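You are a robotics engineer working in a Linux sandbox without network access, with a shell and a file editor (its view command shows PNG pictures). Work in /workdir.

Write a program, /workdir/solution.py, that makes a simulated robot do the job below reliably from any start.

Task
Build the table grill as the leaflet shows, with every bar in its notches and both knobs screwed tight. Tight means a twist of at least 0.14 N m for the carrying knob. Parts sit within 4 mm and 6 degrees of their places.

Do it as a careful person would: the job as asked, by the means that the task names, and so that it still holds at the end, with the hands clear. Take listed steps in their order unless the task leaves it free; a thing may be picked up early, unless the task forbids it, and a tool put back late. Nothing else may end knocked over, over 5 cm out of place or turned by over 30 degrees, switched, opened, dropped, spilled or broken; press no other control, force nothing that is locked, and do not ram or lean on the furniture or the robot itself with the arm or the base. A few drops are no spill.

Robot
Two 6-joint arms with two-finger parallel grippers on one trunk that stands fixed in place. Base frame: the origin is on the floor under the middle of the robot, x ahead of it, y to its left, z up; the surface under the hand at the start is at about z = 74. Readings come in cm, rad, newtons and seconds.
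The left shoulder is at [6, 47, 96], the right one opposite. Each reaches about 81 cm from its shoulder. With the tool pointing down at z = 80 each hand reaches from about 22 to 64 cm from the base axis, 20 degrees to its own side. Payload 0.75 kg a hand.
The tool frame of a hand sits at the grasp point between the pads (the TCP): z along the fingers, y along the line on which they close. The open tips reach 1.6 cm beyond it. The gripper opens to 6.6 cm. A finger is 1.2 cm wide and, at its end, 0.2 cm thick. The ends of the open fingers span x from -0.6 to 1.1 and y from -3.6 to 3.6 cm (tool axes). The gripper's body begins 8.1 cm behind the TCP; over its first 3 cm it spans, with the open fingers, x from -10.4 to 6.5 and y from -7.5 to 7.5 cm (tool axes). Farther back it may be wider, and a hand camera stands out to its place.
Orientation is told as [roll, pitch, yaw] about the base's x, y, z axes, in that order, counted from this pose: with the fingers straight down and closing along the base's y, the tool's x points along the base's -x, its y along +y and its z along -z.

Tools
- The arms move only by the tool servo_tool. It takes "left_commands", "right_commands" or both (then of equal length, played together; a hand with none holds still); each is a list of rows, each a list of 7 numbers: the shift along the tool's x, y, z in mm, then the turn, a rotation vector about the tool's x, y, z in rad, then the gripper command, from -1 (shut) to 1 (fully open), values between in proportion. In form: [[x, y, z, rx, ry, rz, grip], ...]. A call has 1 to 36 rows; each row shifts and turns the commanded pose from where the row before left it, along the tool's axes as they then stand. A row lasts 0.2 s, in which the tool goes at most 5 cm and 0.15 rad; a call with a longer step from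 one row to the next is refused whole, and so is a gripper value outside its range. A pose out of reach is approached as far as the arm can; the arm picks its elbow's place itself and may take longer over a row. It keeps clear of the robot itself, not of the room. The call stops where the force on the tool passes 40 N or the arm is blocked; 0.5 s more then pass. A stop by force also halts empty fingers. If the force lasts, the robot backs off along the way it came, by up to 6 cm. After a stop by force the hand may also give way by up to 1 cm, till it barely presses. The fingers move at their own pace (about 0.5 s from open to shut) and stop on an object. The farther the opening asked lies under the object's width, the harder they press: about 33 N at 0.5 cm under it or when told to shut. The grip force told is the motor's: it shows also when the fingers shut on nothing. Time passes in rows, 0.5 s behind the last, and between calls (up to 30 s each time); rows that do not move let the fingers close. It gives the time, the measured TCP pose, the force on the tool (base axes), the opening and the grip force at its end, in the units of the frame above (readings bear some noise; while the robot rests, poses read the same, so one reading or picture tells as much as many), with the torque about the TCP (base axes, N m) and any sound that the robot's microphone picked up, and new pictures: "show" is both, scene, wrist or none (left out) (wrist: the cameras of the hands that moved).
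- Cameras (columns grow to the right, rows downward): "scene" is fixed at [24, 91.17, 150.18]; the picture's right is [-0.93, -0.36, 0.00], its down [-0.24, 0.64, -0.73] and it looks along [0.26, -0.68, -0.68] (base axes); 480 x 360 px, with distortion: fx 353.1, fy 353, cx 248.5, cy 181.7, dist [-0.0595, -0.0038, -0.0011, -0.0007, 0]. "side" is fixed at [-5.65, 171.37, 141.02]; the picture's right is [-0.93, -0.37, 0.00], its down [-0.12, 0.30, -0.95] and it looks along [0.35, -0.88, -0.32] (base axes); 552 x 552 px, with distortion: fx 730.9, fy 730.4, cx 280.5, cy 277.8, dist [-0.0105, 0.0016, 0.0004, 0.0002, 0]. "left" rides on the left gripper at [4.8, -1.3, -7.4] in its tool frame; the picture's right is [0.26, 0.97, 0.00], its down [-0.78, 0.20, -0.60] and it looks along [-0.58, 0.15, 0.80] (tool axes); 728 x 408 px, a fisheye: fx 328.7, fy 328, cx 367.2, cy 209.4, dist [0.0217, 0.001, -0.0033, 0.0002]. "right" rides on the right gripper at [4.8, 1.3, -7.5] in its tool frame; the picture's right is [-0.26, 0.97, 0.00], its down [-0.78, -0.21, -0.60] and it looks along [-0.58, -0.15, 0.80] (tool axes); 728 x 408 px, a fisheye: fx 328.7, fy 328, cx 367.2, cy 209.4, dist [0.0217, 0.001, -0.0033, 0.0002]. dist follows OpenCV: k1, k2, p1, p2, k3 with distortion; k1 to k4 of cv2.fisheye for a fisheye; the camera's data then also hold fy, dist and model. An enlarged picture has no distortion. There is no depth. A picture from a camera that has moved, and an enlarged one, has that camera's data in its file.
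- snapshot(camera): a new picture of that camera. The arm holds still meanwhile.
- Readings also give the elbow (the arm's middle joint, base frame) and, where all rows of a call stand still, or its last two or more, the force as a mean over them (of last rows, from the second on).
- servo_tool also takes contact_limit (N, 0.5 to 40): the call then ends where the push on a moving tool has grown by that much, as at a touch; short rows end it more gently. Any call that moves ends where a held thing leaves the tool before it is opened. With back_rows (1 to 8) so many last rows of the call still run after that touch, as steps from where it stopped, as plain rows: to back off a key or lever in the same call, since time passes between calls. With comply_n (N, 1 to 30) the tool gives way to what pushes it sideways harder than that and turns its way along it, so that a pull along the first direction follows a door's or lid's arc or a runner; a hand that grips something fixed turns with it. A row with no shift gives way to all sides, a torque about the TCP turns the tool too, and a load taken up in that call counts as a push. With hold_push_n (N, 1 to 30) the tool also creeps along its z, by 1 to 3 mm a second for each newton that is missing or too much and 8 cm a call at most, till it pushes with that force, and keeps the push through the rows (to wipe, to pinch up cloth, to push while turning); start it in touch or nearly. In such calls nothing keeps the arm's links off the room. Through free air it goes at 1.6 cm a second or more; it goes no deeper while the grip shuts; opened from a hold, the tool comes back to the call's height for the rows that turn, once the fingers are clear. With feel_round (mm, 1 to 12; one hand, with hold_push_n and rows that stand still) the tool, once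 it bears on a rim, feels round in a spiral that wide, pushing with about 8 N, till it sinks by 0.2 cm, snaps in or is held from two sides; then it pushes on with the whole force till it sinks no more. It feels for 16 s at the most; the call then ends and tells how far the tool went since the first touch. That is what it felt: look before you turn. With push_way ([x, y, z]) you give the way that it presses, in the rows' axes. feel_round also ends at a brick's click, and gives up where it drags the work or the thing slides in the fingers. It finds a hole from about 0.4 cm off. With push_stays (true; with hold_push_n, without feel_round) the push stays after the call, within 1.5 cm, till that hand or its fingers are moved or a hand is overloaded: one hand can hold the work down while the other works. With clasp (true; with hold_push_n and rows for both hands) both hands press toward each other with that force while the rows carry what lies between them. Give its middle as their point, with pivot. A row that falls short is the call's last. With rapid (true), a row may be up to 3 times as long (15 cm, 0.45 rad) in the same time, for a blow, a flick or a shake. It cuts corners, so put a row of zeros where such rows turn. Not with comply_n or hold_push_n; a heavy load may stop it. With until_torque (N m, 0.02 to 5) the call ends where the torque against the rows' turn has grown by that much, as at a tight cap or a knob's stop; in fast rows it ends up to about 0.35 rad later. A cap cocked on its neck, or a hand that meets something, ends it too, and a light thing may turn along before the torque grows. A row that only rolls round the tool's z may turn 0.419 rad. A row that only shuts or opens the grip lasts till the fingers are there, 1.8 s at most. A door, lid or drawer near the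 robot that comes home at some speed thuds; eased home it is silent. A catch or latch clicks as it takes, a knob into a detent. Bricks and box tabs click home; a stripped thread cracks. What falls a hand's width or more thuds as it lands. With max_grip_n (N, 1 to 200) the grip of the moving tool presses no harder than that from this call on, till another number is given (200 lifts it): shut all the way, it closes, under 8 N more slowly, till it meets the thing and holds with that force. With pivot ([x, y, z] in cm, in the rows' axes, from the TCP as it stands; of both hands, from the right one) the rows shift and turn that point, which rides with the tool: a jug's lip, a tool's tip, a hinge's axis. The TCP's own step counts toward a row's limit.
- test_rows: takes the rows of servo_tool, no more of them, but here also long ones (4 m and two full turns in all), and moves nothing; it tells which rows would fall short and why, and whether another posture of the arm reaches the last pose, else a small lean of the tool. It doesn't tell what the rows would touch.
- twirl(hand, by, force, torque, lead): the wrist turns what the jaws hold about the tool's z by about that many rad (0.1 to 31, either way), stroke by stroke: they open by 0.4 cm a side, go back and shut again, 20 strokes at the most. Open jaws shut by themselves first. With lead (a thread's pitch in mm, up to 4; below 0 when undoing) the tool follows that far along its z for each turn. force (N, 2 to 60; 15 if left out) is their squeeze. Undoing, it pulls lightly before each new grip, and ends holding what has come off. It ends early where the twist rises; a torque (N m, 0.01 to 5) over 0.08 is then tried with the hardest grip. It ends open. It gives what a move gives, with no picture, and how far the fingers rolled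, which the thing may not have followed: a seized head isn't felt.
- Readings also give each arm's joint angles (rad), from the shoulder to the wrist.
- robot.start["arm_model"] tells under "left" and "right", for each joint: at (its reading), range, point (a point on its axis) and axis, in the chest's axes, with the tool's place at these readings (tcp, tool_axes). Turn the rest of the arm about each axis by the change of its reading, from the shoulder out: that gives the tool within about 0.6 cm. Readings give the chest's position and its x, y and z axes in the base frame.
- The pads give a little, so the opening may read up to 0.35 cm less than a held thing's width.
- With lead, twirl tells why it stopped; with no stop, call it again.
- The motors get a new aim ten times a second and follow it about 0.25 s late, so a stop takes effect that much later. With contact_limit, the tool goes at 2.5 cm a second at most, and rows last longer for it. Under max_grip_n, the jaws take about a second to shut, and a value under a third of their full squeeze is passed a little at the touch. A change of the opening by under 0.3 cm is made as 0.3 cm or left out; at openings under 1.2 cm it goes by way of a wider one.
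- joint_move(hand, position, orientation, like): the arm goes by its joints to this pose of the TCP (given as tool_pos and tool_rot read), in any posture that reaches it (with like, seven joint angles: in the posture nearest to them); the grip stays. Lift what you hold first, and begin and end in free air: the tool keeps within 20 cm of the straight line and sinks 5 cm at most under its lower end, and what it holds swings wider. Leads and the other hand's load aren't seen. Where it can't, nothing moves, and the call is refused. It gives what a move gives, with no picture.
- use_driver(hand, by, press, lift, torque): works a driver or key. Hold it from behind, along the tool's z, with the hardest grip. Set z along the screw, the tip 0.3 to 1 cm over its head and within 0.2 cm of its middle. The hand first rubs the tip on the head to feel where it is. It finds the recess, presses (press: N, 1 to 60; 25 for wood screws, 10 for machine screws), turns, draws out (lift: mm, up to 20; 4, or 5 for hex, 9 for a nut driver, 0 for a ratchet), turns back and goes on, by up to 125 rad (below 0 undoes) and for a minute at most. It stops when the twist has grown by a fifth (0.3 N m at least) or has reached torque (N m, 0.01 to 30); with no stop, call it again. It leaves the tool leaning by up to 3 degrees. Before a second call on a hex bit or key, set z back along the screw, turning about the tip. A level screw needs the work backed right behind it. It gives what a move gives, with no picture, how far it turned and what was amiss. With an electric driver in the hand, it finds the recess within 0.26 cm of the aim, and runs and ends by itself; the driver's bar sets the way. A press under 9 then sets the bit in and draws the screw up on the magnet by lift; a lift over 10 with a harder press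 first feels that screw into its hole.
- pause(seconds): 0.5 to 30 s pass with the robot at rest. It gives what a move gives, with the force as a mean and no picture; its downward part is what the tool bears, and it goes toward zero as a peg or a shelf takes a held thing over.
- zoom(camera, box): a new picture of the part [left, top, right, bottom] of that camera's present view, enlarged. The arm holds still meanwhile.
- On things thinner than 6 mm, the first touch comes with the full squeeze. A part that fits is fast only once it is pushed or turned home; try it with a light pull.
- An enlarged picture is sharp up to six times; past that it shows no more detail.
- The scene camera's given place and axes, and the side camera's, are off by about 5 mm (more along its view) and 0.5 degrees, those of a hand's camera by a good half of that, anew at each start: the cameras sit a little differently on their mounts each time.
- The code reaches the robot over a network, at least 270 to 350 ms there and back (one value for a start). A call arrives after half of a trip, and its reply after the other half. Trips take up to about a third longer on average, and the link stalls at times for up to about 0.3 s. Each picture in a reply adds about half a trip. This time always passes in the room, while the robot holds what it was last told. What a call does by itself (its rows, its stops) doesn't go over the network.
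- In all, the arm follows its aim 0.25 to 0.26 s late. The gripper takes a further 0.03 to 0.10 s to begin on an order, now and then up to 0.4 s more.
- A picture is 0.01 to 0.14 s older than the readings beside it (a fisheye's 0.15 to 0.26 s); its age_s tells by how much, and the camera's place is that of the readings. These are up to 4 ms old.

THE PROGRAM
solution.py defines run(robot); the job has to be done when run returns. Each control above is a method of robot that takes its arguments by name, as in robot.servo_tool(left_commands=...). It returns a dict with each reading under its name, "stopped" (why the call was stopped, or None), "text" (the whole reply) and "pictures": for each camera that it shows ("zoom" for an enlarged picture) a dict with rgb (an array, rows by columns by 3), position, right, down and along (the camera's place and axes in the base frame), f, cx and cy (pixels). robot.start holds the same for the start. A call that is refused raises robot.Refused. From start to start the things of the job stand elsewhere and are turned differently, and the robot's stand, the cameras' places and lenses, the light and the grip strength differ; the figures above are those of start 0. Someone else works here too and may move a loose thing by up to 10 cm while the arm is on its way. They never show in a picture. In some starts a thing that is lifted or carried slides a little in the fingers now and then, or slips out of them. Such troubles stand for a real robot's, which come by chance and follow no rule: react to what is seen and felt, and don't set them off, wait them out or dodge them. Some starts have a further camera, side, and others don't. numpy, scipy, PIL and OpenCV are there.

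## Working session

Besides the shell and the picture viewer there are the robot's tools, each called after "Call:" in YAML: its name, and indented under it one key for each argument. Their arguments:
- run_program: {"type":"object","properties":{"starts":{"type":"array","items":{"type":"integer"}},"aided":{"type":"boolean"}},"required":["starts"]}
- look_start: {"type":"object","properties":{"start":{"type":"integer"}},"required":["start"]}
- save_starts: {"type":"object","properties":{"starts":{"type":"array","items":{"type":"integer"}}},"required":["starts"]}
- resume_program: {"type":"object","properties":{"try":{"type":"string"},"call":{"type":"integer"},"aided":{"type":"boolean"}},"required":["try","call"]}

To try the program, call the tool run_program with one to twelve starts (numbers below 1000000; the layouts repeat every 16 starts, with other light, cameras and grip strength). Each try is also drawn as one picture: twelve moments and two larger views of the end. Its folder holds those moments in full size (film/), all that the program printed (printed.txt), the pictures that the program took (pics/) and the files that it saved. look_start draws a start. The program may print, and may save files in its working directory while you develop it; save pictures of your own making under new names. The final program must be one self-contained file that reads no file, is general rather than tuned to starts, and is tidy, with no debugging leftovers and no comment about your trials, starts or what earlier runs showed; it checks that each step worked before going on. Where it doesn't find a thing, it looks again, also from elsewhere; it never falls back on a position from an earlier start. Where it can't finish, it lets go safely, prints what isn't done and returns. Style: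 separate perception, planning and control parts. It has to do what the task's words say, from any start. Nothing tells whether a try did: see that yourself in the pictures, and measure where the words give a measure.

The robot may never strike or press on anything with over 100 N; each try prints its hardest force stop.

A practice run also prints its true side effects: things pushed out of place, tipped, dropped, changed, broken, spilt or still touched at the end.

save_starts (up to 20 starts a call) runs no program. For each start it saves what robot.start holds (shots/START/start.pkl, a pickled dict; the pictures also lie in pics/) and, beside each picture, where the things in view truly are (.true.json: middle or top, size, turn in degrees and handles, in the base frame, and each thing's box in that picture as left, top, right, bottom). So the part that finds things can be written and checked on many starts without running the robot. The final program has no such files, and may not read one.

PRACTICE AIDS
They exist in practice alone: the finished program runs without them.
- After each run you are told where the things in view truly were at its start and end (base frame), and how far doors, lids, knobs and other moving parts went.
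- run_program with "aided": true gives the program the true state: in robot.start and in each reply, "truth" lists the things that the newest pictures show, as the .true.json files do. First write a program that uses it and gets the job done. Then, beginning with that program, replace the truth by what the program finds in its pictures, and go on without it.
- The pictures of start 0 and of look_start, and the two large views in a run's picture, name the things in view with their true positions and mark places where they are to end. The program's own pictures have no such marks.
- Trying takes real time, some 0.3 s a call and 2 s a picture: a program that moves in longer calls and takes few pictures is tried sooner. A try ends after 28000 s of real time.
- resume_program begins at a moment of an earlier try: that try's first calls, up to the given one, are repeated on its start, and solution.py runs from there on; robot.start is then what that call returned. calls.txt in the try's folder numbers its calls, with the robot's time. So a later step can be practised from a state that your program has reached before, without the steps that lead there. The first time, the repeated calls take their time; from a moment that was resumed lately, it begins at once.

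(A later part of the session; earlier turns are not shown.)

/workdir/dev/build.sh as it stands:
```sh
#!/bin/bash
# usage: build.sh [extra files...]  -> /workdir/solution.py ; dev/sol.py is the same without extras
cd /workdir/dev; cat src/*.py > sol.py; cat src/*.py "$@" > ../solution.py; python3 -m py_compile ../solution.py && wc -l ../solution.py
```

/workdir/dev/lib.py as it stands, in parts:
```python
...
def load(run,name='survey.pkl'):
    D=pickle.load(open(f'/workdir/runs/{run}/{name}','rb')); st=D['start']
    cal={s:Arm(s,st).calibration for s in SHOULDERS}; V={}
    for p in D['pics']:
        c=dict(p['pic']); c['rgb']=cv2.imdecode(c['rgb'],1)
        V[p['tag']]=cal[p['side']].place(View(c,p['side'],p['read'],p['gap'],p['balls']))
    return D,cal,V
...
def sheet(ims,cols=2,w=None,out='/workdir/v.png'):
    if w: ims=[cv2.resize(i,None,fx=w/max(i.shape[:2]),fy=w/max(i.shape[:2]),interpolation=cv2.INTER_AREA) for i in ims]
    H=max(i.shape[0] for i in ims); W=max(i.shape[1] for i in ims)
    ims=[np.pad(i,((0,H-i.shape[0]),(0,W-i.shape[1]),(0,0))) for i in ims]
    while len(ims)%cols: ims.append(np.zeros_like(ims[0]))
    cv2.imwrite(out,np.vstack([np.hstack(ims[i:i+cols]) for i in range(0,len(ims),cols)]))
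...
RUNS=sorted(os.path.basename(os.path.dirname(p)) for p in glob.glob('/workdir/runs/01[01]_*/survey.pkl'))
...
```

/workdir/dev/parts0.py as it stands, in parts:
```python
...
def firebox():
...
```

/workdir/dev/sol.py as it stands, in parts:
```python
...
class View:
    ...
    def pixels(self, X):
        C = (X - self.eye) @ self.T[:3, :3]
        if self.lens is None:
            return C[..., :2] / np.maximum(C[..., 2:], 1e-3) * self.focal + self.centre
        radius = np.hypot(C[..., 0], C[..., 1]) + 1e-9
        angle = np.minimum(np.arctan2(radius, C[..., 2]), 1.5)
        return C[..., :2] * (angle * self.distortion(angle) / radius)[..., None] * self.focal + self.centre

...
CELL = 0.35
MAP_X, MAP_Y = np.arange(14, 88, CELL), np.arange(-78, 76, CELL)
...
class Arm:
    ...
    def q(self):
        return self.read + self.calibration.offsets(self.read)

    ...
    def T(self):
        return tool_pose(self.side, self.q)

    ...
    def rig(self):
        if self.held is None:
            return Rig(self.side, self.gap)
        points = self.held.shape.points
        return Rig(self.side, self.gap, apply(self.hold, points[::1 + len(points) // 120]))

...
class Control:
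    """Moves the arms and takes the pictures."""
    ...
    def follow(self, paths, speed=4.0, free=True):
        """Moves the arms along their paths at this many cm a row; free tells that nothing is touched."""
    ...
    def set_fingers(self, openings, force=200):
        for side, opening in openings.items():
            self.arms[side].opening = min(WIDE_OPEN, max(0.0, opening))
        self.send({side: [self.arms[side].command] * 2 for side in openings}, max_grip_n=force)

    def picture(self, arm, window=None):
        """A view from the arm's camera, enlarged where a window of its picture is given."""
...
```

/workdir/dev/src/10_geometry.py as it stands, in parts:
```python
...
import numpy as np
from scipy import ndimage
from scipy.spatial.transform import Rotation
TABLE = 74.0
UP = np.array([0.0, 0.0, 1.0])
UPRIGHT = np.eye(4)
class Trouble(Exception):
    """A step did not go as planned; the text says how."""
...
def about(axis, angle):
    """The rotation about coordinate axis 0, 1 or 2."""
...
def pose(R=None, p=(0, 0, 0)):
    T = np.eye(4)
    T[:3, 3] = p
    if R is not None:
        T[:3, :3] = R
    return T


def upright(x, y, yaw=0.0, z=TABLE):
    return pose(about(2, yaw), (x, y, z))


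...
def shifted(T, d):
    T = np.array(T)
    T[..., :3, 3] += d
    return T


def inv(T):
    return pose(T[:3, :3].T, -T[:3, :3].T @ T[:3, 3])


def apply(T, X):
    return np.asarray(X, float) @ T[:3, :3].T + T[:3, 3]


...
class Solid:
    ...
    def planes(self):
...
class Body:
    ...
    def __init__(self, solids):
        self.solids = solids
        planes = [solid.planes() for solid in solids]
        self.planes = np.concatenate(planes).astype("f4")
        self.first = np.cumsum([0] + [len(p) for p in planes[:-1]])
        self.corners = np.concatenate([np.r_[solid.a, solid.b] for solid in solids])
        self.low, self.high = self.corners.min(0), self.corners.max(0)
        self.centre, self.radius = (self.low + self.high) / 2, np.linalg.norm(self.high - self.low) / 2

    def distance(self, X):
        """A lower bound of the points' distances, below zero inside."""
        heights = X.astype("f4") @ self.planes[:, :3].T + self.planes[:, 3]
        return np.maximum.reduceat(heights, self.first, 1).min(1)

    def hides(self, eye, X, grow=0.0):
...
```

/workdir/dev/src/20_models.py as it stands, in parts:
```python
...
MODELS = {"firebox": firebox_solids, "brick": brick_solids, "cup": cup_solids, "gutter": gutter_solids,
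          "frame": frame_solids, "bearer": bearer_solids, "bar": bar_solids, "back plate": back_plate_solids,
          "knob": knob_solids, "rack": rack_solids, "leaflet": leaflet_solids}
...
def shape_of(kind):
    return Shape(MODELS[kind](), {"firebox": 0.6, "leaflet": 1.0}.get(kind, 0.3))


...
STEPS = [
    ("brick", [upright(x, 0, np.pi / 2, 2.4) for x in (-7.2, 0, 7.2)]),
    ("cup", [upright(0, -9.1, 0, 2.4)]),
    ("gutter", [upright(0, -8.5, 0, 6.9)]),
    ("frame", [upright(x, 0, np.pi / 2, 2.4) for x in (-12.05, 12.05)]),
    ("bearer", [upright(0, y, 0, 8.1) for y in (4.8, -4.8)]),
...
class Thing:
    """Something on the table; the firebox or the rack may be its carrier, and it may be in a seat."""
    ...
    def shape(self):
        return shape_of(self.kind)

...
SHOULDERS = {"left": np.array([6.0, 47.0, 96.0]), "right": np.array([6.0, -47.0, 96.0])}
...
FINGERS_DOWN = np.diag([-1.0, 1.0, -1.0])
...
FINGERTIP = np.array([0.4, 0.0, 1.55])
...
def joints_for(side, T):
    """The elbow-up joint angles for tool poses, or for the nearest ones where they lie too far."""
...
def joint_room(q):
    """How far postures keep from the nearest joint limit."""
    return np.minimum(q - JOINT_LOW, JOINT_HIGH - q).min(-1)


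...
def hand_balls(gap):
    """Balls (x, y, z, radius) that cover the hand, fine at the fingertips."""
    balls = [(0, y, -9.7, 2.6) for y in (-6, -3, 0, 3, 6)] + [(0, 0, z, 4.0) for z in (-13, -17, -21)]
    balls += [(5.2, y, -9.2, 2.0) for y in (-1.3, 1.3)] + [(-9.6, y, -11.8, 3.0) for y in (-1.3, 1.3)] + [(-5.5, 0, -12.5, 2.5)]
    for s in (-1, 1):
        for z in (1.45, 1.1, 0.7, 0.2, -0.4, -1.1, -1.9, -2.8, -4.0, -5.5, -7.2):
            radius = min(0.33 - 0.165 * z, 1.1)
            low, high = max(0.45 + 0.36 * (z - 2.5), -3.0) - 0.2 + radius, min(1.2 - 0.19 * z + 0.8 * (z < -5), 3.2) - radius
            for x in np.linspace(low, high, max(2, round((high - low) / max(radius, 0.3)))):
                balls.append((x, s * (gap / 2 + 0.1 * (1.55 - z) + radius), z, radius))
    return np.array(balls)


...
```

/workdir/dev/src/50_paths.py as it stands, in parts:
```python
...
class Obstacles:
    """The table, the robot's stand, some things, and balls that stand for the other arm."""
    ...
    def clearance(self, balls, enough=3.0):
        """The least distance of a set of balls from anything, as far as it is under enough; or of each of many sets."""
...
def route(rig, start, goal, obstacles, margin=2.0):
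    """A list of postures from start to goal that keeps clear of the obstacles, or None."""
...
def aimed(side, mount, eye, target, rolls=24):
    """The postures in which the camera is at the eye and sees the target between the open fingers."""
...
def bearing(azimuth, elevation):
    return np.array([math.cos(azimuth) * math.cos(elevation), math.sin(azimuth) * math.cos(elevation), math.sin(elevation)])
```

```bash
cd /workdir/dev; cat >> lib.py <<'EOF'
COL={'firebox':(60,60,60),'brick':(90,170,220),'frame':(0,0,220),'bearer':(120,120,120),'bar':(200,50,0),'cup':(0,200,200),'gutter':(150,150,0),'knob':(20,70,140),'rack':(150,200,230),'leaflet':(255,255,255),'back plate':(160,100,160)}
def plan_view(things,table=None,k=3.6,tag='',ghosts=()):
    im=np.full((int(72*k),int(140*k),3),235,'u1'); P=lambda x,y:(int((68-y)*k*16),int((86-x)*k*16))
    if table is not None:
        for c in cv2.findContours((table>0).astype('u1'),cv2.RETR_EXTERNAL,cv2.CHAIN_APPROX_SIMPLE)[0]:
            cv2.fillPoly(im,[np.array([P(MAP_X[p[0][1]],MAP_Y[p[0][0]]) for p in c])],(200,225,200),cv2.LINE_AA,4)
    for sy in (47,-47): cv2.circle(im,P(6,sy),int(59*k*16),(170,170,170),1,cv2.LINE_AA,4)
    for x in (20,30,40,50,60,70): cv2.putText(im,str(x),(0,P(x,0)[1]//16),0,.3,(0,0,0))
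    for t in sorted(things,key=lambda t:t.kind not in('rack','firebox')):
        for s in t.shape.solids: cv2.fillConvexPoly(im,cv2.convexHull(np.array([P(*p[:2]) for p in apply(t.T,np.r_[s.a,s.b])])),COL[t.kind],cv2.LINE_AA,4)
    for t in ghosts:
        cv2.polylines(im,[cv2.convexHull(np.array([P(*p[:2]) for p in apply(t.T,t.shape.corners)]))],True,(0,0,255),1,cv2.LINE_AA,4)
    cv2.putText(im,tag,(30,14),0,.5,(0,0,255)); cv2.rectangle(im,(0,0),(im.shape[1]-1,im.shape[0]-1),(0,0,0)); return im
def found(run): return pickle.load(open(f'/workdir/runs/{run}/found.pkl','rb'))
EOF
export OMP_NUM_THREADS=1; ./build.sh; python3 -c "
from lib import *
sheet([plan_view(*found(r),tag=r+' L%d'%(int(r.split('start')[1])%16)) for r in RUNS],4)"
```

```text
1193 ../solution.py
```

View /workdir/v.png

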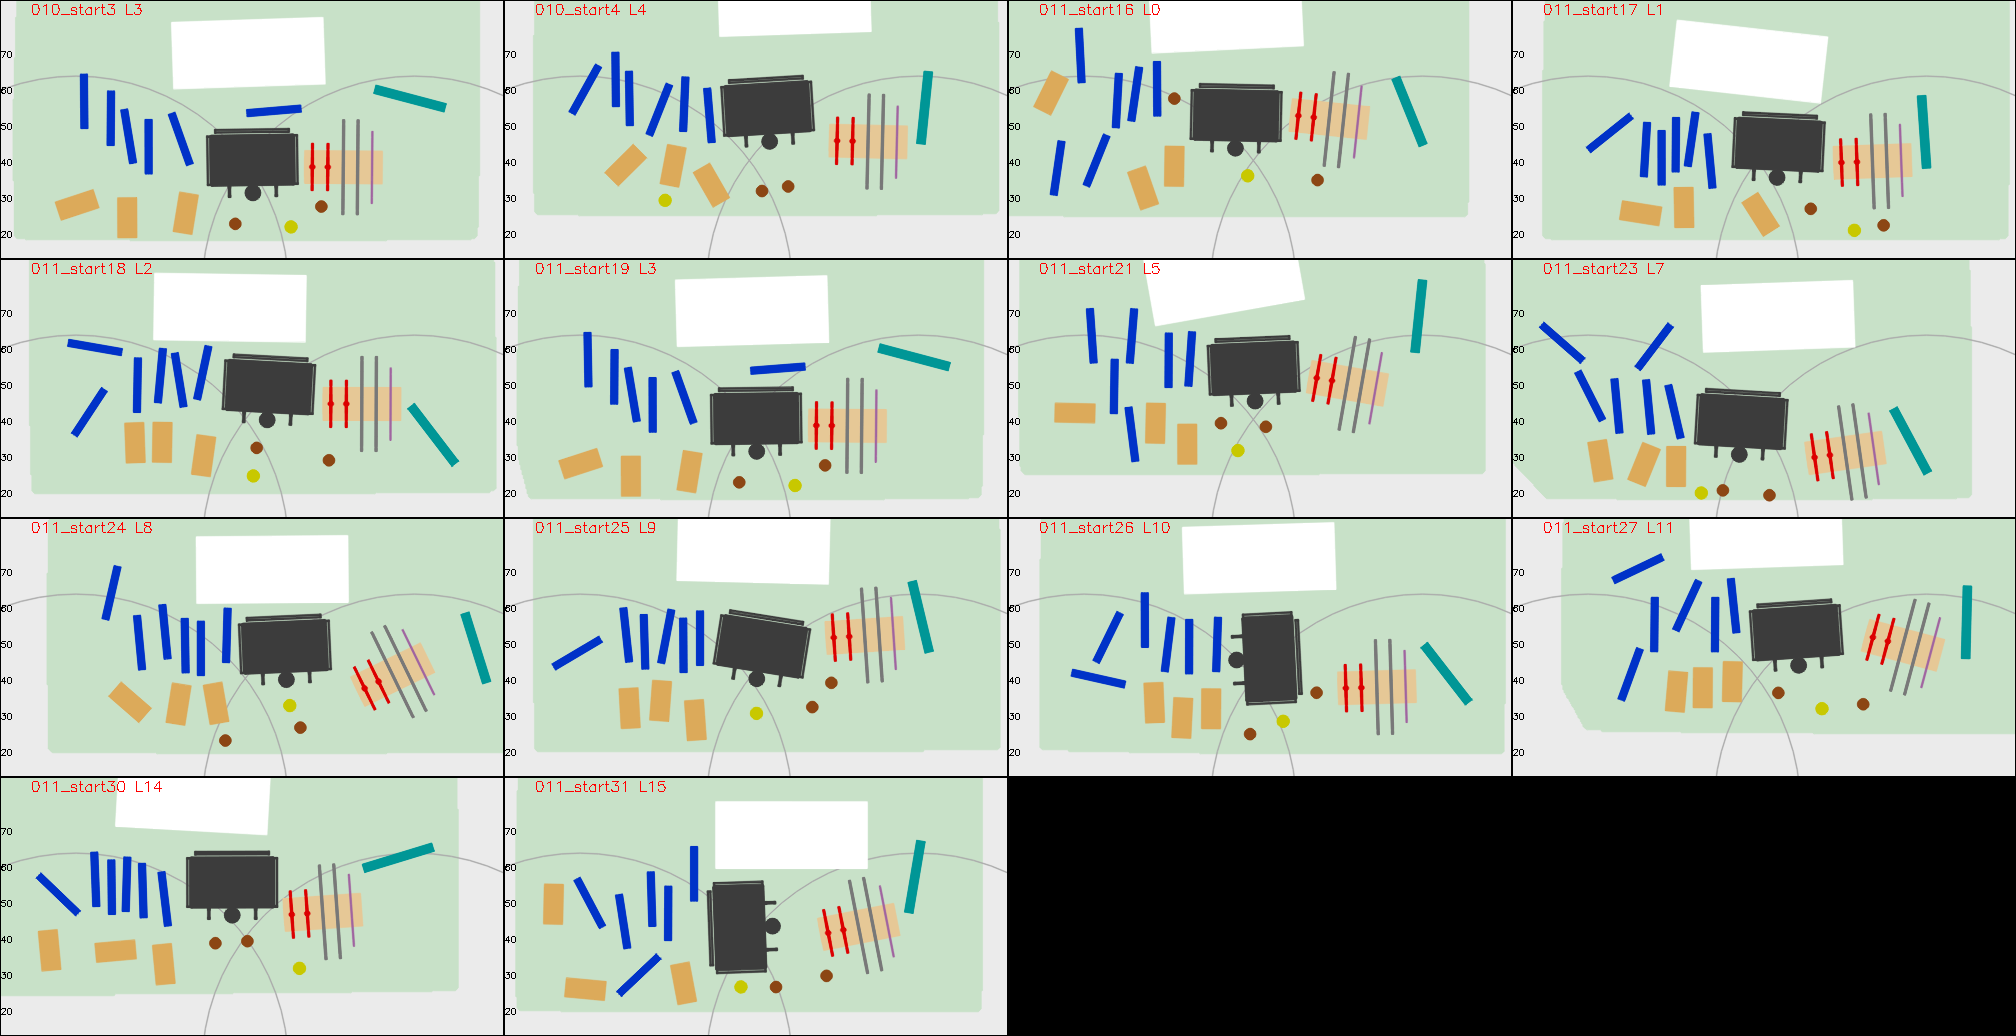

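```bash
cd /workdir/dev && cat > src/60_plan.py <<'EOF'


# ======================================================================================
# Planning: grips.  Costs are arrays over [arm, grip, symmetry of the thing].
# ======================================================================================

SIDES = list(SHOULDERS)
NEVER, RELAY = 1e3, 4.0
PLATES, ROUND = ("frame", "bearer", "back plate"), ("cup", "knob")
PLAY_TO_TAKE, PLAY_TO_LEAVE = 1.3, 1.0

# For each kind: its width between the pads, and the spots (along, height) for the fingertips.
PINCHES = {
    "brick": (5.2, [(0, 1.3), (1.5, 1.3), (3.0, 1.3)]),
    "cup": (3.2, [(0, 1.7)]),
    "gutter": (2.2, [(0, 0.7), (2.0, 0.7), (4.0, 0.7)]),
    "frame": (0.4, [(0, 6.0), (1.8, 6.0), (3.6, 5.7), (5.8, 5.7)]),
    "bearer": (0.4, [(0, 1.55), (3.6, 0.8), (7.2, 0.8)]),
    "bar": (1.8, [(0, 0.9), (2.0, 0.9), (3.5, 0.9)]),
    "back plate": (0.26, [(0, 9.2), (3.0, 9.2), (6.0, 9.2)]),
    "knob": (3.0, [(0, 2.6)]),
}
# The firebox is held by its walls: their widths, their middles, and the spots along them.
HANDLES = [(1.5, upright(s * 11.85, 0, np.pi / 2, 0), [(0, 3.3), (2.2, 3.3), (4.2, 3.3)]) for s in (-1, 1)] + [
    (1.92, upright(0, 7.66, 0, 0), [(0, 3.3), (4.0, 3.3), (8.0, 3.3)]), (0.3, upright(0, -6.85, 0, 0), [(3.6, 3.3), (9.0, 3.3)])]


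class Grips:
    """The ways to hold a kind of thing, as poses of the tool in the thing's frame."""

    def __init__(self, kind):
        handles = HANDLES if kind == "firebox" else [(PINCHES[kind][0], UPRIGHT, PINCHES[kind][1])]
        order = 1 if kind == "firebox" else 16 if kind in ROUND else 2
        tilts = np.radians(np.arange(-50 if kind == "firebox" else 0, 51, 10))
        point = np.zeros(3) if kind == "knob" else FINGERTIP
        rows = []
        for (width, frame, spots), tilt, flip in itertools.product(handles, tilts, (0, np.pi)):
            R = about(1, tilt) @ FINGERS_DOWN @ about(2, flip)
            for along, height in {(s * along, height) for along, height in spots for s in (-1, 1)}:
                rows.append((frame @ pose(R, (along, 0, height) - R @ point), width, tilt, along))
        poses, self.width, tilt, along = map(np.array, zip(*rows))
        self.kind, self.vertical = kind, tilt == 0
        self.turns = np.array([pose(about(2, k * 2 * np.pi / order)) for k in range(order)])
        self.poses = self.turns @ poses[:, None]
        self.cost = 0.5 * (tilt / 0.6) ** 2 + (kind != "firebox") * (along / 5.0) ** 2
        itself = Obstacles([Thing(kind, upright(60, 0, z=2 * TABLE))])
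        self.cost[itself.clearance(self.balls(upright(60, 0, z=2 * TABLE), 0.1, 0.0))[:, 0] < 0] = NEVER

    def balls(self, T, play, doubt=0.04):
        """The open hand in every grip on a thing at T, swollen by the doubt far from the fingertips."""
        balls = np.array([hand_balls(round(width + play, 1)) for width in self.width])[:, None]
        tools = T @ self.poses
        X = balls[..., :3] @ tools[..., :3, :3].swapaxes(-1, -2) + tools[..., None, :3, 3]
        radii = balls[..., 3:] + doubt * (FINGERTIP[2] - balls[..., 2:3])
        return np.concatenate([X, np.broadcast_to(radii, X.shape[:-1] + (1,))], -1)

    def crowding(self, T, obstacles, play):
        room = obstacles.clearance(self.balls(T, play), 1.2)
        return np.where(room > 0.1, 0.15 / np.maximum(room, 0.1), NEVER)

    def strain(self, T, least=0.04):
        """How near to their limits the arms come, in the grips and above them; T may be a stack of poses."""
        tools = T[..., None, None, :, :] @ self.poses
        room = np.stack([np.minimum(*(joint_room(joints_for(side, shifted(tools, lift * UP))) for lift in (0, 4)))
                         for side in SIDES], -3)
        return np.where(room > least, 0.15 / np.maximum(room, least), NEVER)

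    def to_take(self, T, obstacles):
        return self.cost[:, None] + self.strain(T) + self.crowding(T, obstacles, PLAY_TO_TAKE)

    def to_leave(self, T, obstacles, seated):
        return self.strain(T) + self.crowding(T, obstacles, PLAY_TO_LEAVE) + self.awkward(seated)

    def awkward(self, seated):
        """A knob is screwed on with the tool along its axis."""
        return NEVER * (seated and self.kind == "knob") * ~self.vertical[:, None]


grips_of = lru_cache(None)(Grips)


# ======================================================================================
# Planning: which part goes where
# ======================================================================================

@dataclass
class Transfer:
    """One arm takes a part in a grip and leaves it at a goal, which may be a seat on the firebox."""
    part: Thing
    side: str
    grip: np.ndarray
    goal: np.ndarray
    seat: np.ndarray = None


def transfer(part, take, leave, goal, seat=None):
    """The best transfer for the given costs of taking and of leaving."""
    grips = grips_of(part.kind)
    arm, row = np.unravel_index((take.min(-1) + leave.min(-1)).argmin(), take.shape[:2])
    first, last = take[arm, row].argmin(), leave[arm, row].argmin()
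    return Transfer(part, SIDES[arm], grips.poses[row, first], goal @ grips.turns[last] @ inv(grips.turns[first]), seat)


def pair_costs(kind, takes, leaves):
    """For [part, seat]: the cost of one transfer, and the cost when a part may also be handed on."""
    takes, leaves = np.min(takes, -1), np.min(leaves, -1)
    direct = (takes[:, None] + leaves[None]).min((-1, -2))
    relayed = RELAY + takes.min((-1, -2))[:, None] + leaves.min((-1, -2))[None]
    return direct, direct if kind in PLATES else np.minimum(direct, relayed)


def cells(X):
    return np.rint((np.asarray(X)[..., :2] - (MAP_X[0], MAP_Y[0])) / CELL).astype("i4")


def distance_map(things):
    """For each cell of the table, how far it lies from the nearest of these things."""
    free = np.ones((len(MAP_X), len(MAP_Y)), "u1")
    for thing in things:
        cv2.fillConvexPoly(free, cv2.convexHull(cells(apply(thing.T, thing.shape.corners))[:, ::-1].copy()), 0)
    return ndimage.distance_transform_edt(free) * CELL


def room_on(distances, kind, T):
    """The least value of a map under a thing; T may be a stack of poses."""
    points = shape_of(kind).points
    points = points[::1 + len(points) // 150]
    i, j = np.moveaxis(cells(points @ T[..., :3, :3].swapaxes(-1, -2) + T[..., None, :3, 3]), -1, 0)
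    return distances[np.clip(i, 0, len(MAP_X) - 1), np.clip(j, 0, len(MAP_Y) - 1)].min(-1)


class Bench:
    """What is known of the table and of the things on it, and the plans that follow from it."""

    def __init__(self, things, table):
        self.things, self.table = things, table
        self.firebox = self.all("firebox")[0]

    def all(self, kind):
        return [thing for thing in self.things if thing.kind == kind]

    def but(self, *left_out):
        return [thing for thing in self.things if thing not in left_out]

    def occupant(self, seat):
        return next((thing for thing in self.things if thing.seat is seat), None)

    def move(self, thing, T):
        """Puts a thing, with all that it carries, at a new pose."""
        change = T @ inv(thing.T)
        for other in self.things:
            if other is thing or other.carrier is thing:
                other.T = change @ other.T

    def taking(self, part):
        return grips_of(part.kind).to_take(part.T, Obstacles(self.but(part)))

    def next_transfer(self, kind, seats):
        """The transfer that best brings a step forward; a seated part may be moved on to a farther seat."""
        grips, parts = grips_of(kind), self.all(kind)
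        takes = [self.taking(part) for part in parts]
        goals = [self.firebox.T @ seat for seat in seats]
        leaves = [grips.to_leave(goal, Obstacles(self.but(self.occupant(seat))), True) for goal, seat in zip(goals, seats)]
        direct, costs = pair_costs(kind, takes, leaves)
        stays = np.array([[part.seat is seat for seat in seats] for part in parts])
        pairs = [(i, j) for i, j in zip(*linear_sum_assignment(np.where(stays, -1.0, costs))) if not self.occupant(seats[j])]
        for i, j in sorted(pairs, key=lambda pair: (direct[pair] >= NEVER, -leaves[pair[1]].min())):
            if direct[i, j] < NEVER:
                return transfer(parts[i], takes[i], leaves[j], goals[j], seats[j])
            plan = self.to_spot(parts[i], leaves[j]) if costs[i, j] < NEVER else None
            if plan:
                return plan
        raise Trouble(f"no arm can bring a {kind} to its place")

    def to_spot(self, part, onward=None, ghosts=()):
        """A transfer to a free spot of the table, from which the part can go on at the given costs."""
        grips, things = grips_of(part.kind), self.but(part) + list(ghosts)
        yaws = [0.0] if part.kind in ROUND else np.arange(6) * np.pi / 6
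        spots = np.array([upright(*spot) for spot in itertools.product(range(22, 62, 2), range(-50, 51, 2), yaws)])
        room = room_on(np.minimum(self.table, distance_map(things)), part.kind, spots)
        spots, room = spots[room > 2.0], room[room > 2.0]
        take, obstacles = self.taking(part), Obstacles(things)
        onward = grips.cost[:, None] + (np.zeros(take.shape) if onward is None else onward)

        def both_ways(leave, again):
            return (take.min(-1) + leave.min(-1)).min((-1, -2)) + (again.min(-1) + onward.min(-1)).min((-1, -2))

        strain = grips.strain(spots, 0.1)
        rough = both_ways(strain, strain) + 2 / np.minimum(room, 5) + 0.01 * np.linalg.norm(spots[:, :3, 3] - part.middle, axis=1)
        best, plan = NEVER, None
        for n in np.argsort(rough)[:60]:
            if rough[n] < best:
                leave = strain[n] + grips.crowding(spots[n], obstacles, PLAY_TO_TAKE)
                cost = rough[n] + both_ways(leave, leave) - both_ways(strain[n], strain[n])
                if cost < best:
                    best, plan = cost, transfer(part, take, leave, spots[n])
        return plan
EOF
sed -i 's/^from scipy import ndimage$/from scipy import ndimage\nfrom scipy.optimize import linear_sum_assignment/' src/10_geometry.py
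export OMP_NUM_THREADS=1; ./build.sh; cat > p1.py <<'EOF'
from lib import *
for k in list(PINCHES)+['firebox']:
    t0=time.time(); g=grips_of(k); print(k,g.poses.shape,(g.cost<NEVER).sum(),'%.1fs'%(time.time()-t0))
# seat crowding
F=upright(50,0,-np.pi/2); built=[Thing('firebox',F)]; crowd={}
for kind,seats in STEPS:
    new=[Thing(kind,F@s) for s in seats]; g=grips_of(kind)
    crowd[kind]=[g.crowding(t.T,Obstacles(built+[o for o in new if o is not t]),PLAY_TO_LEAVE)+g.awkward(True) for t in new]; built+=new
    print(kind,[(int((c+g.cost[:,None]<NEVER).sum()),round(float((c+g.cost[:,None]).min()),2)) for c in crowd[kind]])
for run in RUNS:
    b=Bench(*found(run)); print(run,[(t.kind[:3],*np.round(b.taking(t).min((1,2)),1).clip(0,9).tolist()) for t in b.things if t.kind in PINCHES and b.taking(t).min()>1.5])
EOF
python3 p1.py
```

```text
1391 ../solution.py
brick (60, 2, 4, 4) 60 0.0s
cup (12, 16, 4, 4) 12 0.1s
gutter (60, 2, 4, 4) 58 0.0s
frame (84, 2, 4, 4) 67 0.0s
bearer (60, 2, 4, 4) 53 0.0s
bar (60, 2, 4, 4) 50 0.0s
back plate (60, 2, 4, 4) 57 0.0s
knob (12, 16, 4, 4) 3 0.0s
firebox (418, 1, 4, 4) 320 0.5s
brick [(65, 0.85), (82, 0.34), (65, 0.85)]
cup [(67, 0.21)]
gutter [(108, 0.12)]
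frame [(129, 0.25), (129, 0.25)]
bearer [(98, 0.12), (98, 0.12)]
bar [(32, 0.51), (66, 0.32), (66, 0.32), (66, 0.32), (66, 0.32), (32, 0.51)]
back plate [(86, 0.41)]
knob [(0, 1000.12), (0, 1000.12)]
010_start3 [('bea', 9.0, 4.0), ('bea', 9.0, 9.0), ('bar', 9.0, 2.5), ('kno', 9.0, 9.0), ('kno', 9.0, 9.0)]
010_start4 [('bea', 9.0, 4.7), ('bea', 9.0, 9.0), ('bar', 9.0, 9.0)]
011_start16 [('bea', 9.0, 3.4), ('bea', 9.0, 9.0)]
011_start17 [('bea', 9.0, 4.1), ('bea', 9.0, 9.0), ('kno', 9.0, 9.0), ('kno', 9.0, 9.0)]
011_start18 [('bea', 9.0, 4.6), ('bea', 9.0, 9.0)]
011_start19 [('bea', 9.0, 4.1), ('bea', 9.0, 9.0), ('bar', 9.0, 2.7), ('kno', 9.0, 9.0), ('kno', 9.0, 9.0)]
011_start21 [('bea', 9.0, 3.4), ('bea', 9.0, 9.0)]
011_start23 [('bea', 9.0, 3.5), ('bea', 9.0, 9.0), ('kno', 9.0, 9.0), ('kno', 9.0, 9.0)]
011_start24 [('bea', 9.0, 3.9), ('bea', 9.0, 9.0), ('bar', 9.0, 9.0)]
011_start25 [('bea', 9.0, 9.0), ('bea', 9.0, 9.0), ('gut', 9.0, 2.6)]
011_start26 [('bea', 9.0, 3.7), ('bea', 9.0, 9.0), ('kno', 9.0, 9.0)]
011_start27 [('bea', 9.0, 4.4), ('bea', 9.0, 9.0), ('bar', 9.0, 9.0), ('bar', 9.0, 9.0), ('gut', 9.0, 1.9)]
011_start30 [('bea', 9.0, 3.6), ('bea', 9.0, 9.0), ('gut', 9.0, 1.7)]
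011_start31 [('bea', 9.0, 9.0), ('bea', 9.0, 9.0)]
```

```bash
cd /workdir/dev && cat > t_hand.py <<'EOF'


import pickle
def run(robot):
    c = Control(robot); pics = []
    class Rec:
        def __getattr__(s, k):
            f = getattr(robot, k)
            if k not in ('snapshot', 'zoom'): return f
            def g(**kw):
                r = f(**kw); s.last = list(r['pictures'].values())[0]; return r
            return g
    c.robot = Rec()
    L, R = c.arms['left'], c.arms['right']
    def shot(arm, tag, window=None):
        v = c.picture(arm, window); p = dict(c.robot.last); p['rgb'] = cv2.imencode('.png', p['rgb'])[1]
        pics.append(dict(tag=tag, pic=p, side=v.side, read=v.read, gap=arm.gap, balls=v.balls, other=c.other(arm).T, ogap=c.other(arm).gap)); return v
    def go(arm, q):
        o = c.other(arm); way = route(arm.rig, arm.q, q, Obstacles([], o.rig.balls(o.q)))
        if way is None: print('no route'); return False
        c.follow({arm.side: [a + t * (b - a) for a, b in zip(way, way[1:]) for t in np.linspace(0, 1, 12)]}); return True
    go(L, joints_for('left', pose(FINGERS_DOWN, [30, 40, 108])))
    P = np.array([35., -12, 96])
    c.set_fingers({'right': 1.7})
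    X = P + [0, 0, 6]
    eye = X + 27 * bearing(np.radians(110), 0.0)
    qs = aimed('left', L.calibration.mount, eye, X); q = min(qs, key=lambda q: abs(q[5]) + abs(q[3])); print(q)
    for i, yaw in enumerate((110, 20, -70)):
        go(R, joints_for('right', pose(about(2, np.radians(yaw)) @ FINGERS_DOWN, P)))
        if i == 0: go(L, q)
        v = shot(L, f'H{i}'); p = v.pixels(X); shot(L, f'Z{i}', np.r_[p - 135, p + 135])
    pickle.dump(dict(pics=pics, start=dict(robot.start)), open('survey.pkl', 'wb'))
EOF
./build.sh t_hand.py
```

```text
1423 ../solution.py
```

Call:
run_program:
  starts: [3]

```text
start 3: the program ran to its end; ended at 27 s after 12 calls; force stops 0; side effects: none; picture: runs/013_start3/film.png
truly, at the start (base frame, cm): grill firebox middle [40.6, -1.7, 78.1], turned -89.0 degrees; fire brick middle [28.8, 47.0, 75.3], turned -161.0 degrees; fire brick middle [25.5, 33.0, 75.3], turned 91.0 degrees; fire brick middle [26.9, 16.7, 75.3], turned -99.0 degrees; end frame middle [40.0, -18.5, 80.4], turned 0.0 degrees; notched bearer middle [40.0, -27.1, 76.2], turned 0.0 degrees; end frame middle [40.0, -22.8, 80.4], turned 0.0 degrees; notched bearer middle [40.0, -31.1, 76.2], turned 0.0 degrees; grill bar middle [53.0, 37.9, 75.0], turned -90.0 degrees; grill bar middle [57.7, 45.5, 75.0], turned 92.0 degrees; grill bar middle [48.1, 32.6, 75.0], turned -80.0 degrees; grill bar middle [45.3, 27.1, 75.0], turned -89.0 degrees; grill bar middle [55.6, -7.5, 75.0], turned -175.0 degrees; grill bar middle [47.5, 18.3, 75.0], turned 110.0 degrees; grease cup middle [23.3, -12.7, 75.6], turned 45.0 degrees; grease gutter middle [59.2, -45.5, 74.8], turned 76.0 degrees
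truly, at the end (base frame, cm): grill firebox middle [40.6, -1.7, 78.1], turned -89.0 degrees; fire brick middle [28.8, 47.0, 75.3], turned -161.0 degrees; fire brick middle [25.5, 33.0, 75.3], turned 91.0 degrees; fire brick middle [26.9, 16.7, 75.3], turned -99.0 degrees; end frame middle [40.0, -18.5, 80.4], turned 0.0 degrees; notched bearer middle [40.0, -27.1, 76.2], turned 0.0 degrees; end frame middle [40.0, -22.8, 80.4], turned 0.0 degrees; notched bearer middle [40.0, -31.1, 76.2], turned 0.0 degrees; grill bar middle [53.0, 37.9, 75.0], turned -90.0 degrees; grill bar middle [57.7, 45.5, 75.0], turned 92.0 degrees; grill bar middle [48.1, 32.6, 75.0], turned -80.0 degrees; grill bar middle [45.3, 27.1, 75.0], turned -89.0 degrees; grill bar middle [55.6, -7.5, 75.0], turned -175.0 degrees; grill bar middle [47.5, 18.3, 75.0], turned 110.0 degrees; grease cup middle [23.3, -12.7, 75.6], turned 45.0 degrees; grease gutter middle [59.2, -45.5, 74.8], turned 76.0 degrees
[-1.07970152 -0.0207293   2.00849517  0.14066656  0.30503903  0.3392998 ]
```

```bash
cd /workdir/dev && export OMP_NUM_THREADS=1 && cat > h1.py <<'EOF'
from lib import *
D,cal,V=load('013_start3'); ims=[]
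for i in range(3):
    v=V[f'Z{i}']; p=[p for p in D['pics'] if p['tag']==f'Z{i}'][0]; T=p['other']
    # rectify onto the tool's yz or xz plane
    u=np.arange(-11,11,.033); w=np.arange(-15,4,.033); U,W=np.meshgrid(u,w)
    X=np.stack([0*U,U,W],-1) if i!=1 else np.stack([U,0*U,W],-1)
    px=v.pixels(apply(T,X.reshape(-1,3))).reshape(U.shape+(2,)).astype('f4')
    im=cv2.remap((255*(v.rgb[:,:,::-1]/255.)**.55).astype('u1'),px,None,cv2.INTER_LINEAR)
    for a in range(-10,11):
        for b in range(-14,4): cv2.circle(im,(int((a+11)/.033),int((b+15)/.033)),2 if a%5==0 and b%5==0 else 1,(0,255,255) if a%5==0 and b%5==0 else (0,0,255),-1)
    ims.append(im); print(apply(inv(T),v.eye),p['ogap'],v.rgb.shape)
sheet(ims,3)
EOF
python3 h1.py
```

```text
[-27.07   0.45  -6.11] 1.7 (728, 728, 3)
[ 0.04 27.1  -6.02] 1.7 (728, 728, 3)
[27.03 -0.14 -6.08] 1.7 (728, 728, 3)
```

View /workdir/v.png

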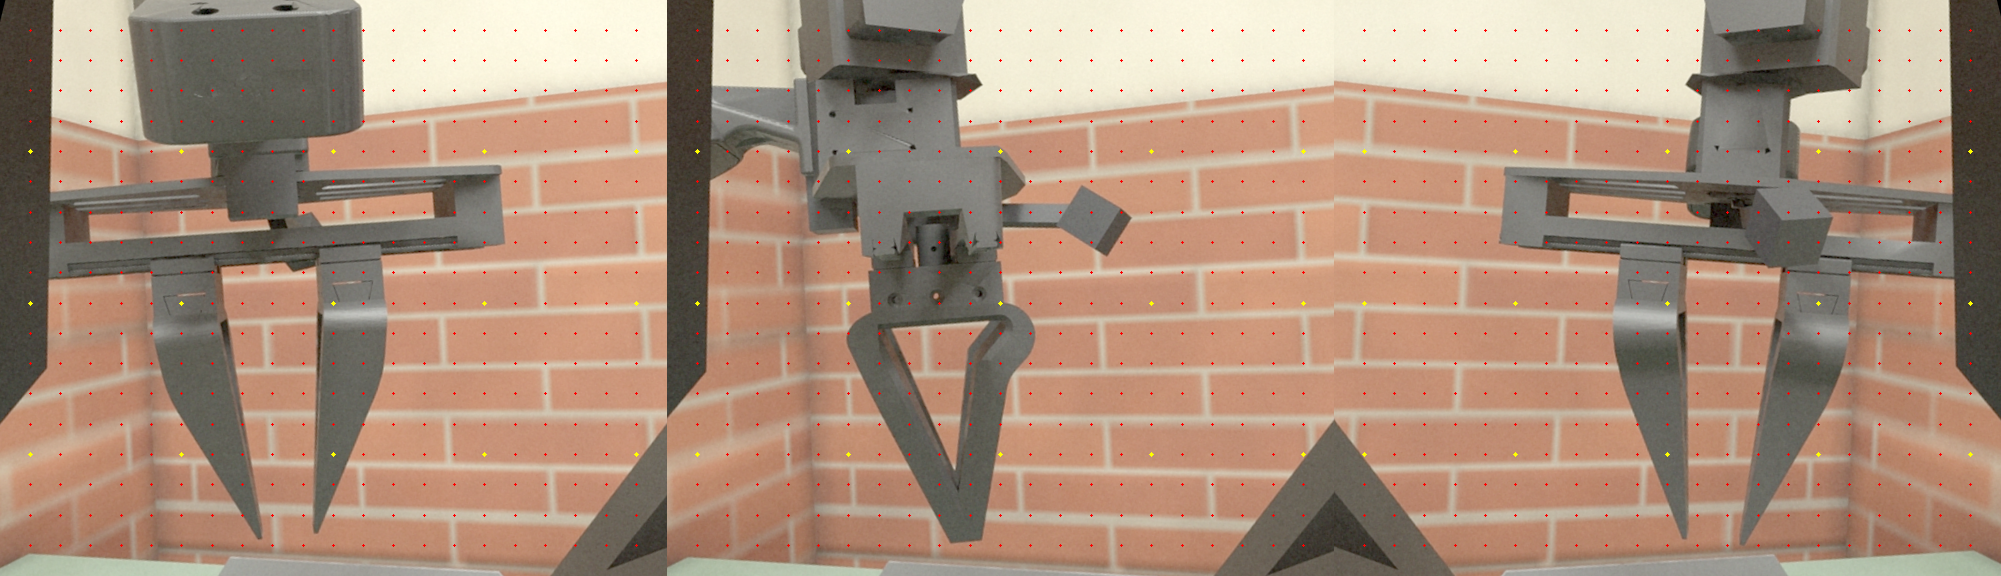

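```bash
cd /workdir/dev && export OMP_NUM_THREADS=1 && python3 - <<'EOF'
import re
def sub(f,a,b):
    s=open(f).read(); assert a in s,(f,a); open(f,'w').write(s.replace(a,b))
sub('src/20_models.py','''    balls = [(0, y, -9.7, 2.6) for y in (-6, -3, 0, 3, 6)] + [(0, 0, z, 4.0) for z in (-13, -17, -21)]
    balls += [(5.2, y, -9.2, 2.0) for y in (-1.3, 1.3)] + [(-9.6, y, -11.8, 3.0) for y in (-1.3, 1.3)] + [(-5.5, 0, -12.5, 2.5)]
''','''    balls = [(0, y, -10.6, 2.5) for y in (-5, -2.5, 0, 2.5, 5)] + [(0, 0, z, 4.0) for z in (-13.5, -17, -21)]
    balls += [(x, y, -8.9, 0.9) for x in (-0.9, 0.9) for y in (-6.5, -5.2, -3.9, 3.9, 5.2, 6.5)] + [(-5.5, 0, -12.5, 2.5)]
    balls += [(5.2, y, -8.6, 1.5) for y in (-1.3, 1.3)] + [(-9.4, y, -12.4, 2.6) for y in (-1.0, 1.0)]
''')
sub('src/20_models.py','radius = min(0.33 - 0.165 * z, 1.1)','radius = min(0.33 - 0.165 * z, 1.22 + 0.05 * z)')
sub('src/10_geometry.py','''        self.low, self.high = self.corners.min(0), self.corners.max(0)
''','''        self.low, self.high = self.corners.min(0), self.corners.max(0)
        self.boxes = np.float32([[f(np.r_[solid.a, solid.b], 0) for solid in solids] for f in (np.min, np.max)])
''')
sub('src/10_geometry.py','''        heights = X.astype("f4") @ self.planes[:, :3].T + self.planes[:, 3]
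        return np.maximum.reduceat(heights, self.first, 1).min(1)
''','''        X = X.astype("f4")
        heights = np.maximum.reduceat(X @ self.planes[:, :3].T + self.planes[:, 3], self.first, 1)
        beyond = sum(np.square(x[:, None] - np.clip(x[:, None], low, high)) for x, low, high in zip(X.T, *self.boxes.swapaxes(1, 2)))
        return np.where(heights > 0, np.maximum(heights, np.sqrt(beyond)), heights).min(1)
''')
sub('src/60_plan.py','doubt=0.04','doubt=0.02')
sub('src/60_plan.py','(0, 1.55), (3.6, 0.8)','(0, 1.6), (3.6, 0.8)')
sub('src/60_plan.py','PLAY_TO_TAKE, PLAY_TO_LEAVE = 1.3, 1.0','PLAY_TO_TAKE, PLAY_TO_LEAVE = 1.2, 1.0')
EOF
./build.sh; python3 p1.py
```

```text
1395 ../solution.py
brick (60, 2, 4, 4) 60 0.0s
cup (12, 16, 4, 4) 12 0.1s
gutter (60, 2, 4, 4) 60 0.0s
frame (84, 2, 4, 4) 74 0.0s
bearer (60, 2, 4, 4) 58 0.0s
bar (60, 2, 4, 4) 60 0.0s
back plate (60, 2, 4, 4) 59 0.0s
knob (12, 16, 4, 4) 12 0.0s
firebox (418, 1, 4, 4) 340 0.7s
brick [(80, 0.34), (104, 0.22), (80, 0.34)]
cup [(85, 0.21)]
gutter [(120, 0.12)]
frame [(147, 0.12), (147, 0.12)]
bearer [(114, 0.12), (114, 0.12)]
bar [(54, 0.41), (94, 0.25), (94, 0.25), (94, 0.25), (94, 0.25), (54, 0.41)]
back plate [(98, 0.29)]
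knob [(32, 0.12), (32, 0.12)]
010_start3 [('bar', 9.0, 2.5)]
010_start4 [('bar', 9.0, 9.0)]
011_start16 []
011_start17 []
011_start18 []
011_start19 [('bar', 9.0, 2.6)]
011_start21 []
011_start23 []
011_start24 [('bar', 3.0, 9.0)]
011_start25 []
011_start26 []
011_start27 [('bar', 9.0, 9.0), ('bar', 9.0, 9.0)]
011_start30 [('gut', 9.0, 1.7)]
011_start31 []
```

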